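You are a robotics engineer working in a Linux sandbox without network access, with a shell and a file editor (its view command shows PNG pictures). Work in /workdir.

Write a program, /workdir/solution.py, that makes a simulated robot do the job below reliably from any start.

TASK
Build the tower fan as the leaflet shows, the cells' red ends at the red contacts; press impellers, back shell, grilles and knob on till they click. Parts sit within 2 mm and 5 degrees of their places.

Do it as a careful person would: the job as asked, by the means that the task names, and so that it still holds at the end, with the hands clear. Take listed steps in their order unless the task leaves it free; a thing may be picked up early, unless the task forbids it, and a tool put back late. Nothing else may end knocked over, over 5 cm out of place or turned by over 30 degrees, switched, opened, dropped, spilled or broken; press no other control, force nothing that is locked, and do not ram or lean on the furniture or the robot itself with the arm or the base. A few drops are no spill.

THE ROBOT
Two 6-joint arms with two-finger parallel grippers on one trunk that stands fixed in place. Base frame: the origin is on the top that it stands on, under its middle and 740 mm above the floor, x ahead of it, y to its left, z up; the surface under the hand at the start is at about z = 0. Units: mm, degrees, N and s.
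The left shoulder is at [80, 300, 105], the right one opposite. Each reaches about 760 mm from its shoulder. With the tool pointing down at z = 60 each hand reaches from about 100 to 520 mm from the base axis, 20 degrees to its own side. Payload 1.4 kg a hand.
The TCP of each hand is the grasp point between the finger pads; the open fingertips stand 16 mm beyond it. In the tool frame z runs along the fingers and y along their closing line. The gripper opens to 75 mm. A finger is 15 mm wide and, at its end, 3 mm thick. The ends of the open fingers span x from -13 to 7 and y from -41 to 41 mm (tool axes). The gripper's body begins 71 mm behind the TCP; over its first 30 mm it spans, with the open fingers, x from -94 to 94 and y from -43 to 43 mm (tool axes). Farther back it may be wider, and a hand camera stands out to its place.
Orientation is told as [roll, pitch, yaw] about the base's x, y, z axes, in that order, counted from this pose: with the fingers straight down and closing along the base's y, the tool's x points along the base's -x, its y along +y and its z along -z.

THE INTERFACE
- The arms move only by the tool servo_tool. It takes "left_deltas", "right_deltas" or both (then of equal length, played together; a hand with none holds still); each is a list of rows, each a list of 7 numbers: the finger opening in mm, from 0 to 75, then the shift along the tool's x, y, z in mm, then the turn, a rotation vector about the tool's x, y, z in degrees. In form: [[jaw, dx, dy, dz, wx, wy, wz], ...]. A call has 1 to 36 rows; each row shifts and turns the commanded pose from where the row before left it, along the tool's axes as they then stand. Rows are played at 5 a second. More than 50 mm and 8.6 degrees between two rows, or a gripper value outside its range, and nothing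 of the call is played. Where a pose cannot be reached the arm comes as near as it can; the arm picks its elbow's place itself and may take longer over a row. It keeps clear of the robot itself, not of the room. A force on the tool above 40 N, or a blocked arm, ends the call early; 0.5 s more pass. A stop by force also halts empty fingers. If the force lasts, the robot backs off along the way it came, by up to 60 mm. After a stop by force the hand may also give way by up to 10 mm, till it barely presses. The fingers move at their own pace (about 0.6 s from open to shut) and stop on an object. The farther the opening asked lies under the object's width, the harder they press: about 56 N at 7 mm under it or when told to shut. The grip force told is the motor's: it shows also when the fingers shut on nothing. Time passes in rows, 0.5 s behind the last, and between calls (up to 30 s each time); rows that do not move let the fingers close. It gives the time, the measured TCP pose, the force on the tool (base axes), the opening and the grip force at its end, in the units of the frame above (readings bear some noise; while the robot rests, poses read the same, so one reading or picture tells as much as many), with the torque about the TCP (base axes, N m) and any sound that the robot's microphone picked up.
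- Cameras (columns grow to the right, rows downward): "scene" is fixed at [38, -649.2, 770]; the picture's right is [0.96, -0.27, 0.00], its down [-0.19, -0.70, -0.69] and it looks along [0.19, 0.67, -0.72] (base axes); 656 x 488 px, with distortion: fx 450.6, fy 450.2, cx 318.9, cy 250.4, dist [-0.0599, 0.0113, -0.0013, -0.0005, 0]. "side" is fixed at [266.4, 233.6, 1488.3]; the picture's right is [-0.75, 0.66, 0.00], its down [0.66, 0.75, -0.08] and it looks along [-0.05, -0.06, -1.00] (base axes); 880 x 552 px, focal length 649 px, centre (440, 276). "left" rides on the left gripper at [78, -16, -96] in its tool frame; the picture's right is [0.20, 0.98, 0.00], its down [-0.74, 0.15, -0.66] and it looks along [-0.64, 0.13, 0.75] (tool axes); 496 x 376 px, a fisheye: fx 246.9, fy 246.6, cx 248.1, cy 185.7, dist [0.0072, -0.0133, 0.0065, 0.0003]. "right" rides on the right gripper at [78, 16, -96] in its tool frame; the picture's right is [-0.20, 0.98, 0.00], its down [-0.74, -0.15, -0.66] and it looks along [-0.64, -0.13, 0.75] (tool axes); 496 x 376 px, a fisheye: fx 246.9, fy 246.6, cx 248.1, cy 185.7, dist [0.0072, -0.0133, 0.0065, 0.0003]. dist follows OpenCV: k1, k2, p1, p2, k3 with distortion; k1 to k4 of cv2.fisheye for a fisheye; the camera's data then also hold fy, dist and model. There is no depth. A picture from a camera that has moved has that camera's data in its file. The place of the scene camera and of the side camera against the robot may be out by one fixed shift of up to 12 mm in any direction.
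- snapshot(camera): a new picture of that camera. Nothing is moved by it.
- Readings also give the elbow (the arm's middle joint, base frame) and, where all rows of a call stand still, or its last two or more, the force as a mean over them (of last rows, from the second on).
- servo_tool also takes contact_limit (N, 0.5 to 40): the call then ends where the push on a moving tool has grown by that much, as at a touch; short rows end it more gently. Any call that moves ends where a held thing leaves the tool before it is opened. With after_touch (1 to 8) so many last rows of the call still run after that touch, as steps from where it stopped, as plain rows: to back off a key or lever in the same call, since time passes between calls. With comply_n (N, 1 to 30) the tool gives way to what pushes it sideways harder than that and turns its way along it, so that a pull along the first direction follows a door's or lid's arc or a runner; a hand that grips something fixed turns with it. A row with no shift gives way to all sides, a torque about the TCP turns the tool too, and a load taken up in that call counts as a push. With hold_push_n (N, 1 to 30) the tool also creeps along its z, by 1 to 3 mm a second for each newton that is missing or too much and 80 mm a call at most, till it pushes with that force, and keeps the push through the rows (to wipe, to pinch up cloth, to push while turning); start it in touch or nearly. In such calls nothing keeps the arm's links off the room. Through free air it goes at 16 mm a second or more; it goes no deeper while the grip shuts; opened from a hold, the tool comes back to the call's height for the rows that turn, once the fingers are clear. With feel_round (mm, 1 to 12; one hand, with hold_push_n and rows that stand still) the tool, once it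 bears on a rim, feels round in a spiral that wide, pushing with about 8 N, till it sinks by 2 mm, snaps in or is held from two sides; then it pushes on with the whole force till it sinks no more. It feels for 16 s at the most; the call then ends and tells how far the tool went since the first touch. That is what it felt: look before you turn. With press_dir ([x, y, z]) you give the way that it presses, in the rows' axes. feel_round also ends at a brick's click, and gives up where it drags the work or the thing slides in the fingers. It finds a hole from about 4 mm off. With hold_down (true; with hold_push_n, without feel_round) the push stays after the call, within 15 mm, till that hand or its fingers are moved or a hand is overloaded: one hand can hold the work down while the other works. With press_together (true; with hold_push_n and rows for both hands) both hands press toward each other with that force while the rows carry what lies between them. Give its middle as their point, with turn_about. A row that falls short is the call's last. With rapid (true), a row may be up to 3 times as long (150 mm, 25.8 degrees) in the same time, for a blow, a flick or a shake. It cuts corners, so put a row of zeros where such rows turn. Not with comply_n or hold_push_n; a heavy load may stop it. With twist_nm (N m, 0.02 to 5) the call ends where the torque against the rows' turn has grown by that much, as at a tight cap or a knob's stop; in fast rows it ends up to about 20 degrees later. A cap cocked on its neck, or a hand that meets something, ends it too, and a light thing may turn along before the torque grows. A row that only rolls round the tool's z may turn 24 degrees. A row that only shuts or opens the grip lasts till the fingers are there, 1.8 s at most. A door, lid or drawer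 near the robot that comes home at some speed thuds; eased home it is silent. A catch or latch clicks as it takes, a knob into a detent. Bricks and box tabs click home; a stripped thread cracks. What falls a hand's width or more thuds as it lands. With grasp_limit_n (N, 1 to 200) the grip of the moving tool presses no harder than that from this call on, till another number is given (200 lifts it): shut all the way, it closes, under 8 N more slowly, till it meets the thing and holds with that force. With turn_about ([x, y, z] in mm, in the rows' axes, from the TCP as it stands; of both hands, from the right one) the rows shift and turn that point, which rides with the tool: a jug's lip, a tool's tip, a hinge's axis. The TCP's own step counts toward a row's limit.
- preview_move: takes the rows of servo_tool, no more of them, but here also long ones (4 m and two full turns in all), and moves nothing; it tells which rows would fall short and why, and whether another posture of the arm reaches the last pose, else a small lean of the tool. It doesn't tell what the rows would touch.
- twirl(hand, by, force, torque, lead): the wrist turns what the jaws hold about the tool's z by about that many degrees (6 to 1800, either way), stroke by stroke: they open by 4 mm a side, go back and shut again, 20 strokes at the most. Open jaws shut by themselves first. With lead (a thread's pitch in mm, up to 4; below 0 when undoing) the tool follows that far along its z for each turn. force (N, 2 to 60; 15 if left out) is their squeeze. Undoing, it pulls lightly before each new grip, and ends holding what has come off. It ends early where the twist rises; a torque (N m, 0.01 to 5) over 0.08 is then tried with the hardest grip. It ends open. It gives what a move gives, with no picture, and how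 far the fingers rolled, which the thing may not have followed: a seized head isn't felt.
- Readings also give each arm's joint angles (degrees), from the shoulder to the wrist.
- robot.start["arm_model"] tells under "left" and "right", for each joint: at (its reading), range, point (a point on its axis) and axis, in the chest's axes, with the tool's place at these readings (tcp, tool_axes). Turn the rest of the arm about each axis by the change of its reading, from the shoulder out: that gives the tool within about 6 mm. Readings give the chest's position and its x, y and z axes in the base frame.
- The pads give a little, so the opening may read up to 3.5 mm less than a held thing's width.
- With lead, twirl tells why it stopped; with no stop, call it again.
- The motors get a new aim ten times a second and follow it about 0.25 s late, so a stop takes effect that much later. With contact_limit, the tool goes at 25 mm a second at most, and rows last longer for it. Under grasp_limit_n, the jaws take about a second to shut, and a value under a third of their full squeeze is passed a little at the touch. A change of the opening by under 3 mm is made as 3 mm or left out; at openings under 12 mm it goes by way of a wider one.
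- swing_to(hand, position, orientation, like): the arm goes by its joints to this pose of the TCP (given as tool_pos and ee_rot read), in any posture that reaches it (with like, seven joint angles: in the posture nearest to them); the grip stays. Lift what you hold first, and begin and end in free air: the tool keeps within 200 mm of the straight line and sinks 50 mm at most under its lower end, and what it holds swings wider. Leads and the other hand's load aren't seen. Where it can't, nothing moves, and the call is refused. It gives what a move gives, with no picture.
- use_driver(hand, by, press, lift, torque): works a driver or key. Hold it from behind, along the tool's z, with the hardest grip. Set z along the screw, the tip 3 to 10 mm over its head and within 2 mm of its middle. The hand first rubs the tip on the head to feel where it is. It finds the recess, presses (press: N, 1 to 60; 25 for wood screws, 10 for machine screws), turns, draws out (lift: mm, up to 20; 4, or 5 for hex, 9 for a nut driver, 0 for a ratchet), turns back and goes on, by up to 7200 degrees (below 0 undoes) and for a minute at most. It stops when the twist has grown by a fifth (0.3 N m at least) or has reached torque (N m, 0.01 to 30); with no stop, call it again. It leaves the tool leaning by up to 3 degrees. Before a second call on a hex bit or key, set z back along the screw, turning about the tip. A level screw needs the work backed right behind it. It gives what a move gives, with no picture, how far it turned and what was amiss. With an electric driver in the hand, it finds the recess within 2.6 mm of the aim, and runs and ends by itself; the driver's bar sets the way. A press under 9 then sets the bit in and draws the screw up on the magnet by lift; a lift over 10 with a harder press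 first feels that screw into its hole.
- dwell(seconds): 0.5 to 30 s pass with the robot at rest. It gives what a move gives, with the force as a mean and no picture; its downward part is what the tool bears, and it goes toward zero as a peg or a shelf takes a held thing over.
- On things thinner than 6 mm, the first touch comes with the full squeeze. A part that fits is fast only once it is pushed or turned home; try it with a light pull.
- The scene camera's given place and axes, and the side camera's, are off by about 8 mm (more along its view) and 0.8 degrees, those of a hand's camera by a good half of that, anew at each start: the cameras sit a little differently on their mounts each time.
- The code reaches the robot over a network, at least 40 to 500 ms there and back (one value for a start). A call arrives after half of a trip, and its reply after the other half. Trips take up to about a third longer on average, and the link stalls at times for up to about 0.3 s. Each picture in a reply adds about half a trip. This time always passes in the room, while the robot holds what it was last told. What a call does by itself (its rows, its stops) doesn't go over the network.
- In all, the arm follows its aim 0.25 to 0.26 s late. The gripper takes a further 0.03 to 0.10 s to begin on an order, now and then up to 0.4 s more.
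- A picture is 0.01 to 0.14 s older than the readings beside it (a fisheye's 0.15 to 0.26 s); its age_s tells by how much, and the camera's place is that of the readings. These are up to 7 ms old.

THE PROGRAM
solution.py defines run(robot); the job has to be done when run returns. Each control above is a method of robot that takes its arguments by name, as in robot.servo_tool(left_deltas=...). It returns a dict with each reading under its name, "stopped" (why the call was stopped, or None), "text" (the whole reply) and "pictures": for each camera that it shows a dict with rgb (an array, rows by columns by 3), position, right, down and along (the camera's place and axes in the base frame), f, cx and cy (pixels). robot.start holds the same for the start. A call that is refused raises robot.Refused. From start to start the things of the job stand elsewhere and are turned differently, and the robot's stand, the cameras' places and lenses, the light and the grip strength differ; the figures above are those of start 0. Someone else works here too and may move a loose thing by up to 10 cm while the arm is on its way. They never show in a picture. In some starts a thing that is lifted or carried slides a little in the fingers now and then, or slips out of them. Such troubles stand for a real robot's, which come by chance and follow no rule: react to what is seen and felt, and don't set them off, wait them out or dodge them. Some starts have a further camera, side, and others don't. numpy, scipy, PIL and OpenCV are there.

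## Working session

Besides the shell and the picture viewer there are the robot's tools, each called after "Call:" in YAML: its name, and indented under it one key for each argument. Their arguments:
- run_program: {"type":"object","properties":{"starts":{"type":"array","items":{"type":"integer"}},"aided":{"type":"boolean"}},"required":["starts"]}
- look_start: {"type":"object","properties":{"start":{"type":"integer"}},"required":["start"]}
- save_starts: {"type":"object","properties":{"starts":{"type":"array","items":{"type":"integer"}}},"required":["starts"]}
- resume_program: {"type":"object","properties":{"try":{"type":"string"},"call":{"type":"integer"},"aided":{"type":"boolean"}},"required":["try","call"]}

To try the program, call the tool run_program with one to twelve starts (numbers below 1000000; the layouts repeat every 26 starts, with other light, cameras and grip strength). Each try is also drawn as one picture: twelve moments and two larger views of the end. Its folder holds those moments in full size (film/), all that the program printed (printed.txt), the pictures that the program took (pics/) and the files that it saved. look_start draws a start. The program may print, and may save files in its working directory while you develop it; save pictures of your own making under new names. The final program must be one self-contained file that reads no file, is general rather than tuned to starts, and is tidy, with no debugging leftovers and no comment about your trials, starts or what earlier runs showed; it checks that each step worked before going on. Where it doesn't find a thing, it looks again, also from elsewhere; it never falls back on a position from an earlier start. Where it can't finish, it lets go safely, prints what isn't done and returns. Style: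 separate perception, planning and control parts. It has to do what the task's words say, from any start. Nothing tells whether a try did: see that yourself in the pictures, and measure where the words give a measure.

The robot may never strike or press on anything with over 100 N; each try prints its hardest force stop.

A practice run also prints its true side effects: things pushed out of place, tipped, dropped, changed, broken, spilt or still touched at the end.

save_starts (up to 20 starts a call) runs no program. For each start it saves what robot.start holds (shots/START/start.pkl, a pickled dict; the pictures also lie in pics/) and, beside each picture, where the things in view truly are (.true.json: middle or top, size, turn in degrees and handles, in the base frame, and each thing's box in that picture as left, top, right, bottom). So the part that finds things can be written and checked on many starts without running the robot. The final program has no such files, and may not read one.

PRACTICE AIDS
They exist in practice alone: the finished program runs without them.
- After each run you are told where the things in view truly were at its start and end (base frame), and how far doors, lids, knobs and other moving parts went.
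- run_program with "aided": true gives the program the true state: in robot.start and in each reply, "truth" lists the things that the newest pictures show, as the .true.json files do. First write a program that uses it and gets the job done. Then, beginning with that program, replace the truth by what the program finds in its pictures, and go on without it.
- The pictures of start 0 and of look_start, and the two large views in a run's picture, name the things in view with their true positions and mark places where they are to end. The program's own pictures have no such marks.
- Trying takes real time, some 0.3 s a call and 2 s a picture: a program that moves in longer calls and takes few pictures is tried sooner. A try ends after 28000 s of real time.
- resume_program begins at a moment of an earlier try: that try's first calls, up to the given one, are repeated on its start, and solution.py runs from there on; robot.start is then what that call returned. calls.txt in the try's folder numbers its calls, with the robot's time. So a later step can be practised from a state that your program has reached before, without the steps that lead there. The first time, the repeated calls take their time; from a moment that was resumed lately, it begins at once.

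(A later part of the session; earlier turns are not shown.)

View /workdir/v/sc0.png

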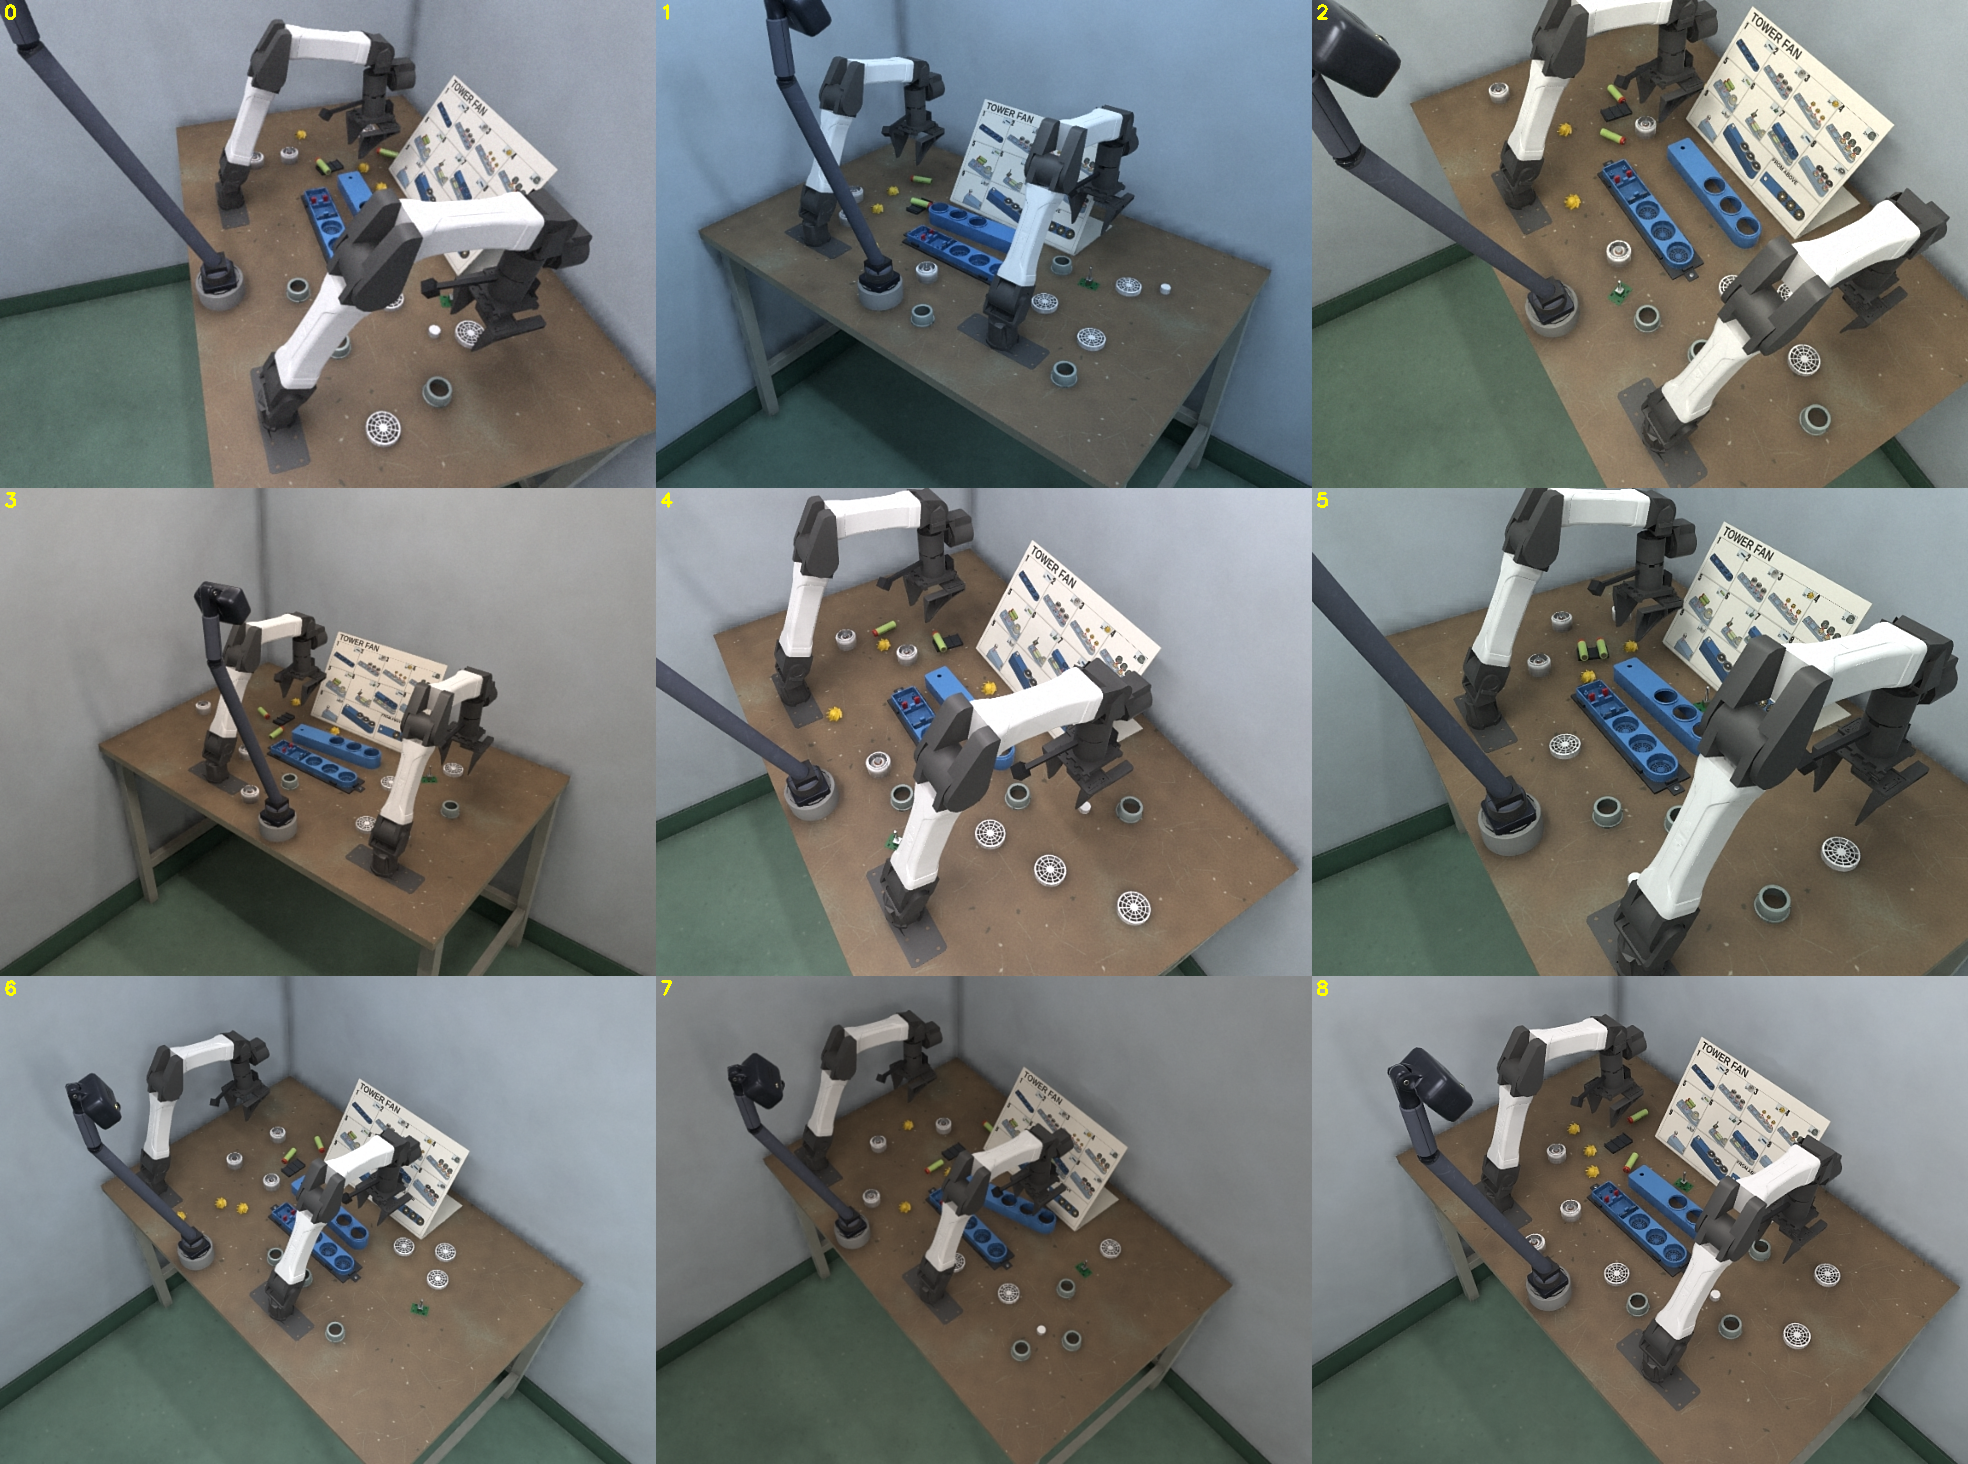

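View /workdir/v/side.png

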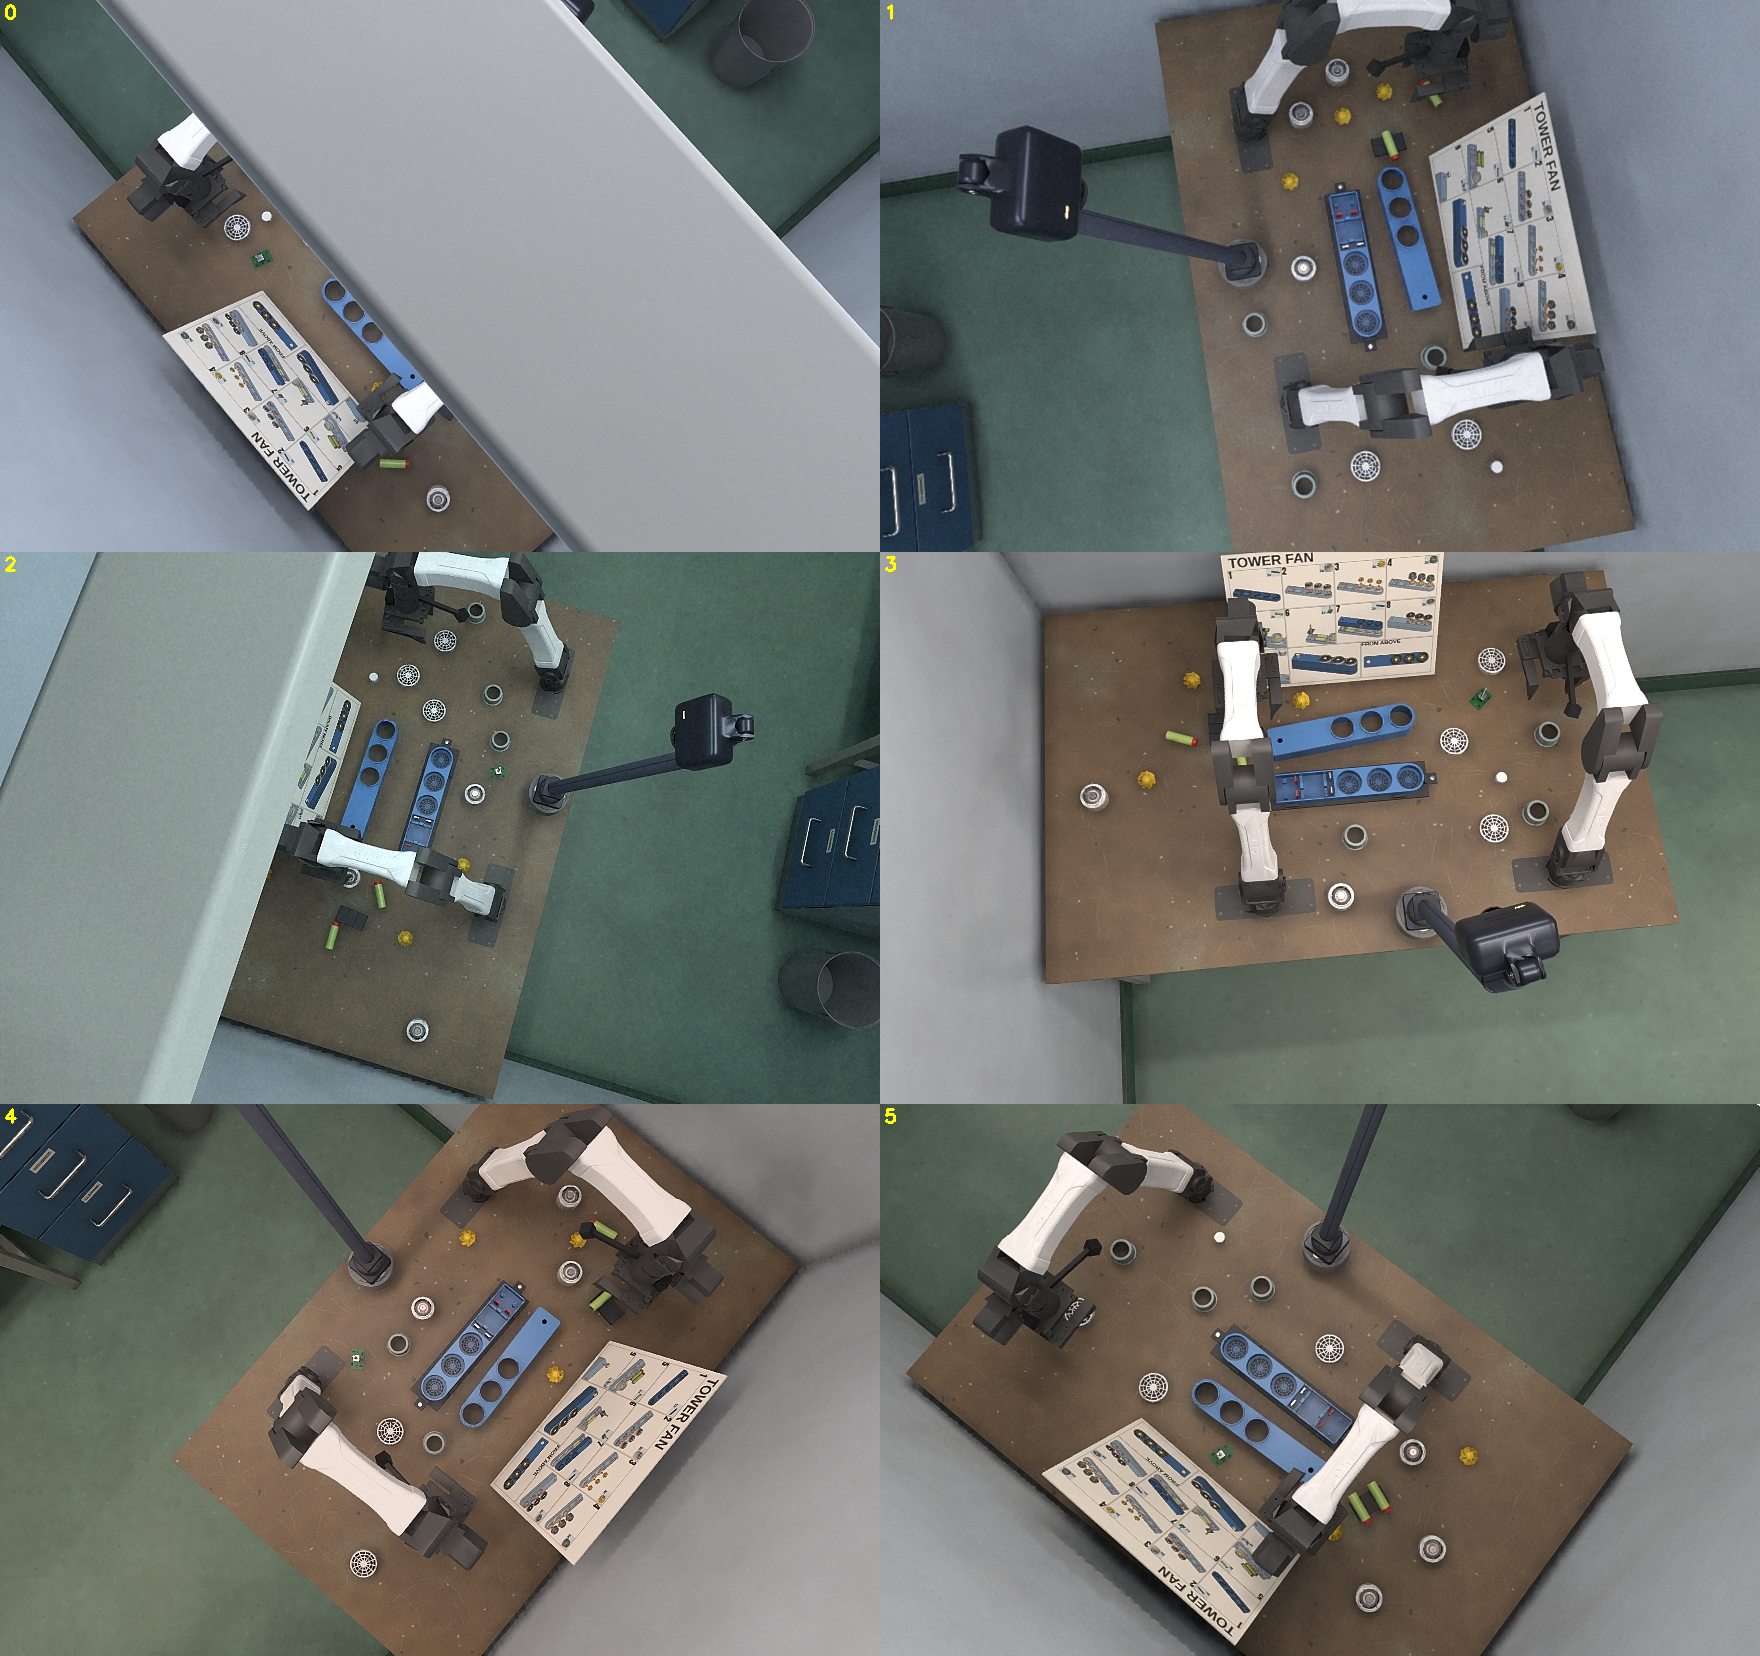

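```bash
cd /workdir; cat > truths.py <<'E'
import json,glob
def truth(i):
    T={}
    for f in glob.glob(f'/workdir/shots/{i}/pics/*.true.json'):
        for t in json.load(open(f))['things']:
            T[(t['name'],tuple(t.get('centre',t.get('top',[]))))]=t
    return sorted(T.values(),key=lambda t:t['name'])
if __name__=='__main__':
    for i in range(26):
        print('---',i)
        last=None
        for t in truth(i):
            if t['name']!=last: print(('\n' if last else '')+t['name'],t['size'],end=': ')
            last=t['name']
            ex={k:v for k,v in t.items() if k not in('name','centre','size','yaw','tilt','foot_top_z','box')}
            print(tuple(int(x) for x in t['centre']),int(t['yaw']),t['tilt'] or '',ex or '',end='; ')
        print()
E
python3 truths.py | head -150
```

```text
--- 0
air duct [52.0, 52.0, 26.0]: (159, -46, 13) 29  ; (201, -200, 13) 16  ; (345, -344, 13) 18  ; 
control board [30.0, 46.0, 51.0]: (468, -158, 26) 75  ; 
impeller [37.0, 37.0, 14.0]: (457, 245, 7) -2  ; (443, 346, 7) -135  ; (314, 566, 7) 86  ; 
inlet grille [59.0, 59.0, 12.0]: (341, -118, 6) 146  ; (227, -379, 6) 1  ; 
red-tipped cell [65.0, 17.0, 17.0]: (332, 369, 17) -78  ; (538, 389, 9) -43  ; 
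speed knob [22.0, 22.0, 15.0]: (396, -222, 8) -150  ; 
tower fan back shell [307.0, 60.0, 42.0]: (383, 138, 21) -89  ; 
tower fan motor [50.0, 50.0, 39.0]: (151, 450, 20) 158  ; (513, 507, 20) 20  ; (252, 446, 20) 152  ; 
--- 1
air duct [52.0, 52.0, 26.0]: (48, -460, 13) -143  ; (2, -127, 13) -74  ; (354, -259, 13) 75  ; 
control board [30.0, 46.0, 51.0]: (344, -342, 26) -172  ; 
impeller [37.0, 37.0, 14.0]: (124, 165, 7) -2  ; (264, 291, 7) 180  ; (364, 331, 7) -113  ; 
inlet grille [59.0, 59.0, 12.0]: (212, -304, 6) 162  ; (174, -447, 6) 16  ; 
red-tipped cell [65.0, 17.0, 17.0]: (352, 201, 17) 100  ; (466, 309, 9) -69  ; 
speed knob [22.0, 22.0, 15.0]: (433, -494, 8) 3  ; 
tower fan back shell [307.0, 60.0, 42.0]: (345, -4, 21) 94  ; 
tower fan motor [50.0, 50.0, 39.0]: (121, -31, 20) 117  ; (269, 387, 20) 143  ; (173, 303, 20) 160  ; 
--- 2
air duct [52.0, 52.0, 26.0]: (304, -420, 13) 173  ; (201, -216, 13) -153  ; (150, -104, 13) 72  ; 
control board [30.0, 46.0, 51.0]: (134, -25, 26) 114  ; 
impeller [37.0, 37.0, 14.0]: (154, 227, 7) -84  ; (618, 383, 7) 93  ; (238, 436, 7) 39  ; 
inlet grille [59.0, 59.0, 12.0]: (424, -206, 6) -173  ; (334, -134, 6) 85  ; 
red-tipped cell [65.0, 17.0, 17.0]: (329, 352, 9) 118  ; (409, 479, 9) 92  ; 
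speed knob [22.0, 22.0, 15.0]: (508, -176, 8) -63  ; 
tower fan back shell [307.0, 60.0, 42.0]: (434, 83, 21) -91  ; 
tower fan motor [50.0, 50.0, 39.0]: (174, 50, 20) -50  ; (149, 631, 20) 79  ; (410, 333, 20) 58  ; 
--- 3
air duct [52.0, 52.0, 26.0]: (185, -264, 13) 166  ; (168, 109, 13) 104  ; (352, -317, 13) 76  ; 
control board [30.0, 46.0, 51.0]: (448, -192, 26) -139  ; 
impeller [37.0, 37.0, 14.0]: (478, 191, 7) 178  ; (546, 420, 7) 83  ; (331, 525, 7) -122  ; 
inlet grille [59.0, 59.0, 12.0]: (355, -120, 6) -64  ; (160, -174, 6) -57  ; 
red-tipped cell [65.0, 17.0, 17.0]: (345, 325, 9) -173  ; (413, 447, 9) 69  ; 
speed knob [22.0, 22.0, 15.0]: (265, -206, 8) 86  ; 
tower fan back shell [307.0, 60.0, 42.0]: (394, 112, 21) -83  ; 
tower fan motor [50.0, 50.0, 39.0]: (48, 150, 20) 131  ; (299, 629, 20) 114  ; (196, 311, 20) -153  ; 
--- 4
air duct [52.0, 52.0, 26.0]: (157, -93, 13) 115  ; (359, -209, 13) -24  ; (535, -349, 13) 174  ; 
control board [30.0, 46.0, 51.0]: (106, -177, 26) 38  ; 
impeller [37.0, 37.0, 14.0]: (467, 83, 7) 54  ; (117, 194, 7) -54  ; (312, 353, 7) 15  ; 
inlet grille [59.0, 59.0, 12.0]: (410, -507, 6) 62  ; (268, -252, 6) 157  ; 
red-tipped cell [65.0, 17.0, 17.0]: (439, 278, 17) -99  ; (340, 406, 9) 8  ; 
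speed knob [22.0, 22.0, 15.0]: (462, -298, 8) -167  ; 
tower fan back shell [307.0, 60.0, 42.0]: (377, 18, 21) -88  ; 
tower fan motor [50.0, 50.0, 39.0]: (346, 276, 20) 103  ; (147, 2, 20) -156  ; (235, 409, 20) -20  ; 
--- 5
air duct [52.0, 52.0, 26.0]: (266, -328, 13) 91  ; (239, -132, 13) -3  ; (148, -53, 13) 117  ; 
control board [30.0, 46.0, 51.0]: (465, 97, 26) -106  ; 
impeller [37.0, 37.0, 14.0]: (302, 311, 7) 58  ; (444, 366, 7) 4  ; (160, 488, 7) -104  ; 
inlet grille [59.0, 59.0, 12.0]: (162, 135, 6) -173  ; (444, -96, 6) 29  ; 
red-tipped cell [65.0, 17.0, 17.0]: (336, 396, 17) -111  ; (377, 380, 17) -111  ; 
speed knob [22.0, 22.0, 15.0]: (118, -190, 8) 52  ; 
tower fan back shell [307.0, 60.0, 42.0]: (383, 126, 21) -88  ; 
tower fan motor [50.0, 50.0, 39.0]: (226, 393, 20) 70  ; (501, 497, 20) -62  ; (352, 537, 20) -57  ; 
--- 6
air duct [52.0, 52.0, 26.0]: (116, -451, 13) -26  ; (159, -162, 13) -143  ; (170, -268, 13) 110  ; 
control board [30.0, 46.0, 51.0]: (334, -554, 26) -149  ; 
impeller [37.0, 37.0, 14.0]: (204, 49, 7) 106  ; (169, 110, 7) 80  ; (44, 152, 7) -144  ; 
inlet grille [59.0, 59.0, 12.0]: (528, -480, 6) -106  ; (455, -385, 6) 23  ; 
red-tipped cell [65.0, 17.0, 17.0]: (453, 117, 9) 17  ; (561, 87, 9) 64  ; 
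speed knob [22.0, 22.0, 15.0]: (450, -112, 8) 109  ; 
tower fan back shell [307.0, 60.0, 42.0]: (381, -154, 21) -93  ; 
tower fan motor [50.0, 50.0, 39.0]: (333, 62, 20) 174  ; (307, 214, 20) -40  ; (486, 211, 20) -95  ; 
--- 7
air duct [52.0, 52.0, 26.0]: (133, -584, 13) -121  ; (354, -526, 13) 13  ; (255, -648, 13) 129  ; 
control board [30.0, 46.0, 51.0]: (439, -510, 26) -5  ; 
impeller [37.0, 37.0, 14.0]: (174, -14, 7) 134  ; (363, 8, 7) -103  ; (383, 259, 7) 94  ; 
inlet grille [59.0, 59.0, 12.0]: (169, -263, 6) -127  ; (548, -510, 6) -171  ; 
red-tipped cell [65.0, 17.0, 17.0]: (340, 56, 9) 2  ; (587, 72, 9) -94  ; 
speed knob [22.0, 22.0, 15.0]: (214, -575, 8) 63  ; 
tower fan back shell [307.0, 60.0, 42.0]: (417, -212, 21) -70  ; 
tower fan motor [50.0, 50.0, 39.0]: (255, 241, 20) -66  ; (113, 69, 20) 88  ; (469, 173, 20) -147  ; 
--- 8
air duct [52.0, 52.0, 26.0]: (127, -160, 13) -166  ; (244, -335, 13) -69  ; (449, -236, 13) 15  ; 
control board [30.0, 46.0, 51.0]: (462, 42, 26) -171  ; 
impeller [37.0, 37.0, 14.0]: (307, 233, 7) -161  ; (351, 299, 7) 159  ; (370, 397, 7) 30  ; 
inlet grille [59.0, 59.0, 12.0]: (146, -64, 6) 139  ; (518, -386, 6) -33  ; 
red-tipped cell [65.0, 17.0, 17.0]: (404, 188, 9) 26  ; (541, 317, 9) -2  ; 
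speed knob [22.0, 22.0, 15.0]: (277, -255, 8) -16  ; 
tower fan back shell [307.0, 60.0, 42.0]: (384, -15, 21) -88  ; 
tower fan motor [50.0, 50.0, 39.0]: (46, 123, 20) -24  ; (178, 154, 20) -121  ; (271, 340, 20) 31  ; 
--- 9
air duct [52.0, 52.0, 26.0]: (343, -136, 13) 154  ; (525, -277, 13) -93  ; (312, -316, 13) -19  ; 
control board [30.0, 46.0, 51.0]: (464, -55, 26) -120  ; 
impeller [37.0, 37.0, 14.0]: (201, 78, 7) 30  ; (586, 342, 7) -66  ; (391, 605, 7) -37  ; 
inlet grille [59.0, 59.0, 12.0]: (128, 59, 6) 1  ; (99, -114, 6) 85  ; 
red-tipped cell [65.0, 17.0, 17.0]: (354, 430, 17) -96  ; (398, 426, 17) -96  ; 
speed knob [22.0, 22.0, 15.0]: (290, -210, 8) -149  ; 
tower fan back shell [307.0, 60.0, 42.0]: (415, 148, 21) -77  ; 
tower fan motor [50.0, 50.0, 39.0]: (223, 384, 20) 137  ; (233, 577, 20) -51  ; (443, 514, 20) -1  ; 
--- 10
air duct [52.0, 52.0, 26.0]: (152, 197, 13) -156  ; (248, -128, 13) -68  ; (108, -155, 13) 68  ; 
control board [30.0, 46.0, 51.0]: (342, -84, 26) 3  ; 
impeller [37.0, 37.0, 14.0]: (368, 450, 7) -37  ; (436, 550, 7) -119  ; (403, 696, 7) -82  ; 
inlet grille [59.0, 59.0, 12.0]: (428, -161, 6) 173  ; (140, 36, 6) -143  ; 
red-tipped cell [65.0, 17.0, 17.0]: (307, 548, 17) -85  ; (558, 530, 9) -168  ; 
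speed knob [22.0, 22.0, 15.0]: (244, -220, 8) 109  ; 
tower fan back shell [307.0, 60.0, 42.0]: (403, 161, 21) -94  ; 
tower fan motor [50.0, 50.0, 39.0]: (340, 672, 20) 3  ; (205, 515, 20) 25  ; (128, 613, 20) 31  ; 
--- 11
air duct [52.0, 52.0, 26.0]: (185, -263, 13) -72  ; (250, -511, 13) -84  ; (244, -710, 13) 115  ; 
control board [30.0, 46.0, 51.0]: (416, -544, 26) -25  ; 
impeller [37.0, 37.0, 14.0]: (128, -76, 7) 44  ; (207, 29, 7) -81  ; (472, 270, 7) -18  ; 
inlet grille [59.0, 59.0, 12.0]: (353, -639, 6) -141  ; (448, -428, 6) -62  ; 
red-tipped cell [65.0, 17.0, 17.0]: (334, 49, 9) 7  ; (537, 79, 9) -14  ; 
speed knob [22.0, 22.0, 15.0]: (180, -408, 8) 154  ; 
tower fan back shell [307.0, 60.0, 42.0]: (385, -199, 21) -89  ; 
tower fan motor [50.0, 50.0, 39.0]: (195, 165, 20) 164  ; (129, -149, 20) 91  ; (237, 335, 20) 23  ; 
--- 12
air duct [52.0, 52.0, 26.0]: (126, -441, 13) 9  ; (476, -474, 13) 18  ; (307, -387, 13) 9  ; 
control board [30.0, 46.0, 51.0]: (335, -296, 26) 143  ; 
impeller [37.0, 37.0, 14.0]: (250, 201, 7) -72  ; (367, 269, 7) 7  ; (444, 376, 7) -67  ; 
inlet grille [59.0, 59.0, 12.0]: (115, -183, 6) -98  ; (244, -549, 6) 84  ; 
red-tipped cell [65.0, 17.0, 17.0]: (450, 143, 17) -100  ; (537, 225, 9) 106  ; 
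speed knob [22.0, 22.0, 15.0]: (471, -56, 8) 75  ; 
tower fan back shell [307.0, 60.0, 42.0]: (387, -95, 21) -92  ; 
tower fan motor [50.0, 50.0, 39.0]: (145, -51, 20) 17  ; (213, 275, 20) 101  ; (170, 421, 20) -15  ; 
--- 13
air duct [52.0, 52.0, 26.0]: (127, -102, 13) -81  ; (434, -359, 13) -52  ; (282, -282, 13) -13  ; 
control board [30.0, 46.0, 51.0]: (198, -124, 26) -20  ; 
impeller [37.0, 37.0, 14.0]: (151, 150, 7) 27  ; (197, 333, 7) -47  ; (357, 487, 7) 78  ; 
inlet grille [59.0, 59.0, 12.0]: (159, -352, 6) -99  ; (422, -144, 6) 7  ; 
red-tipped cell [65.0, 17.0, 17.0]: (256, 380, 9) 93  ; (501, 378, 9) -83  ; 
speed knob [22.0, 22.0, 15.0]: (302, -207, 8) 161  ; 
tower fan back shell [307.0, 60.0, 42.0]: (390, 99, 21) -89  ; 
tower fan motor [50.0, 50.0, 39.0]: (426, 518, 20) -86  ; (242, 484, 20) 138  ; (116, 556, 20) -19  ; 
--- 14
air duct [52.0, 52.0, 26.0]: (455, -180, 13) 16  ; (603, -266, 13) -63  ; (253, -485, 13) 9  ; 
control board [30.0, 46.0, 51.0]: (381, -170, 26) 150  ; 
impeller [37.0, 37.0, 14.0]: (211, 12, 7) -92  ; (175, 275, 7) -96  ; (214, 500, 7) 103  ; 
inlet grille [59.0, 59.0, 12.0]: (122, 21, 6) 52  ; (109, -99, 6) -2  ; 
red-tipped cell [65.0, 17.0, 17.0]: (332, 273, 17) -114  ; (372, 255, 17) -114  ; 
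speed knob [22.0, 22.0, 15.0]: (402, -341, 8) 12  ; 
tower fan back shell [307.0, 60.0, 42.0]: (414, 41, 21) 111  ; 
tower fan motor [50.0, 50.0, 39.0]: (558, 338, 20) 74  ; (97, 434, 20) 120  ; (455, 381, 20) 36  ; 
--- 15
air duct [52.0, 52.0, 26.0]: (400, -268, 13) 91  ; (416, -161, 13) -157  ; (177, -345, 13) 15  ; 
control board [30.0, 46.0, 51.0]: (176, -101, 26) 176  ; 
impeller [37.0, 37.0, 14.0]: (146, 90, 7) 26  ; (632, 257, 7) -77  ; (300, 464, 7) -77  ; 
inlet grille [59.0, 59.0, 12.0]: (197, -466, 6) -180  ; (309, -340, 6) -148  ; 
red-tipped cell [65.0, 17.0, 17.0]: (346, 331, 9) -36  ; (428, 352, 9) 128  ; 
speed knob [22.0, 22.0, 15.0]: (321, -457, 8) -99  ; 
tower fan back shell [307.0, 60.0, 42.0]: (412, 54, 21) 92  ; 
tower fan motor [50.0, 50.0, 39.0]: (190, 243, 20) 110  ; (239, 532, 20) 95  ; (175, 327, 20) 84  ; 
--- 16
air duct [52.0, 52.0, 26.0]: (300, -264, 13) -45  ; (367, 66, 13) 9  ; (230, -126, 13) 135  ; 
control board [30.0, 46.0, 51.0]: (63, 127, 26) 43  ; 
impeller [37.0, 37.0, 14.0]: (301, 392, 7) -168  ; (-68, 402, 7) -73  ; (106, 594, 7) -94  ; 
inlet grille [59.0, 59.0, 12.0]: (374, -127, 6) 109  ; (125, -36, 6) -139  ; 
red-tipped cell [65.0, 17.0, 17.0]: (233, 567, 9) 173  ; (412, 537, 9) -49  ; 
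```

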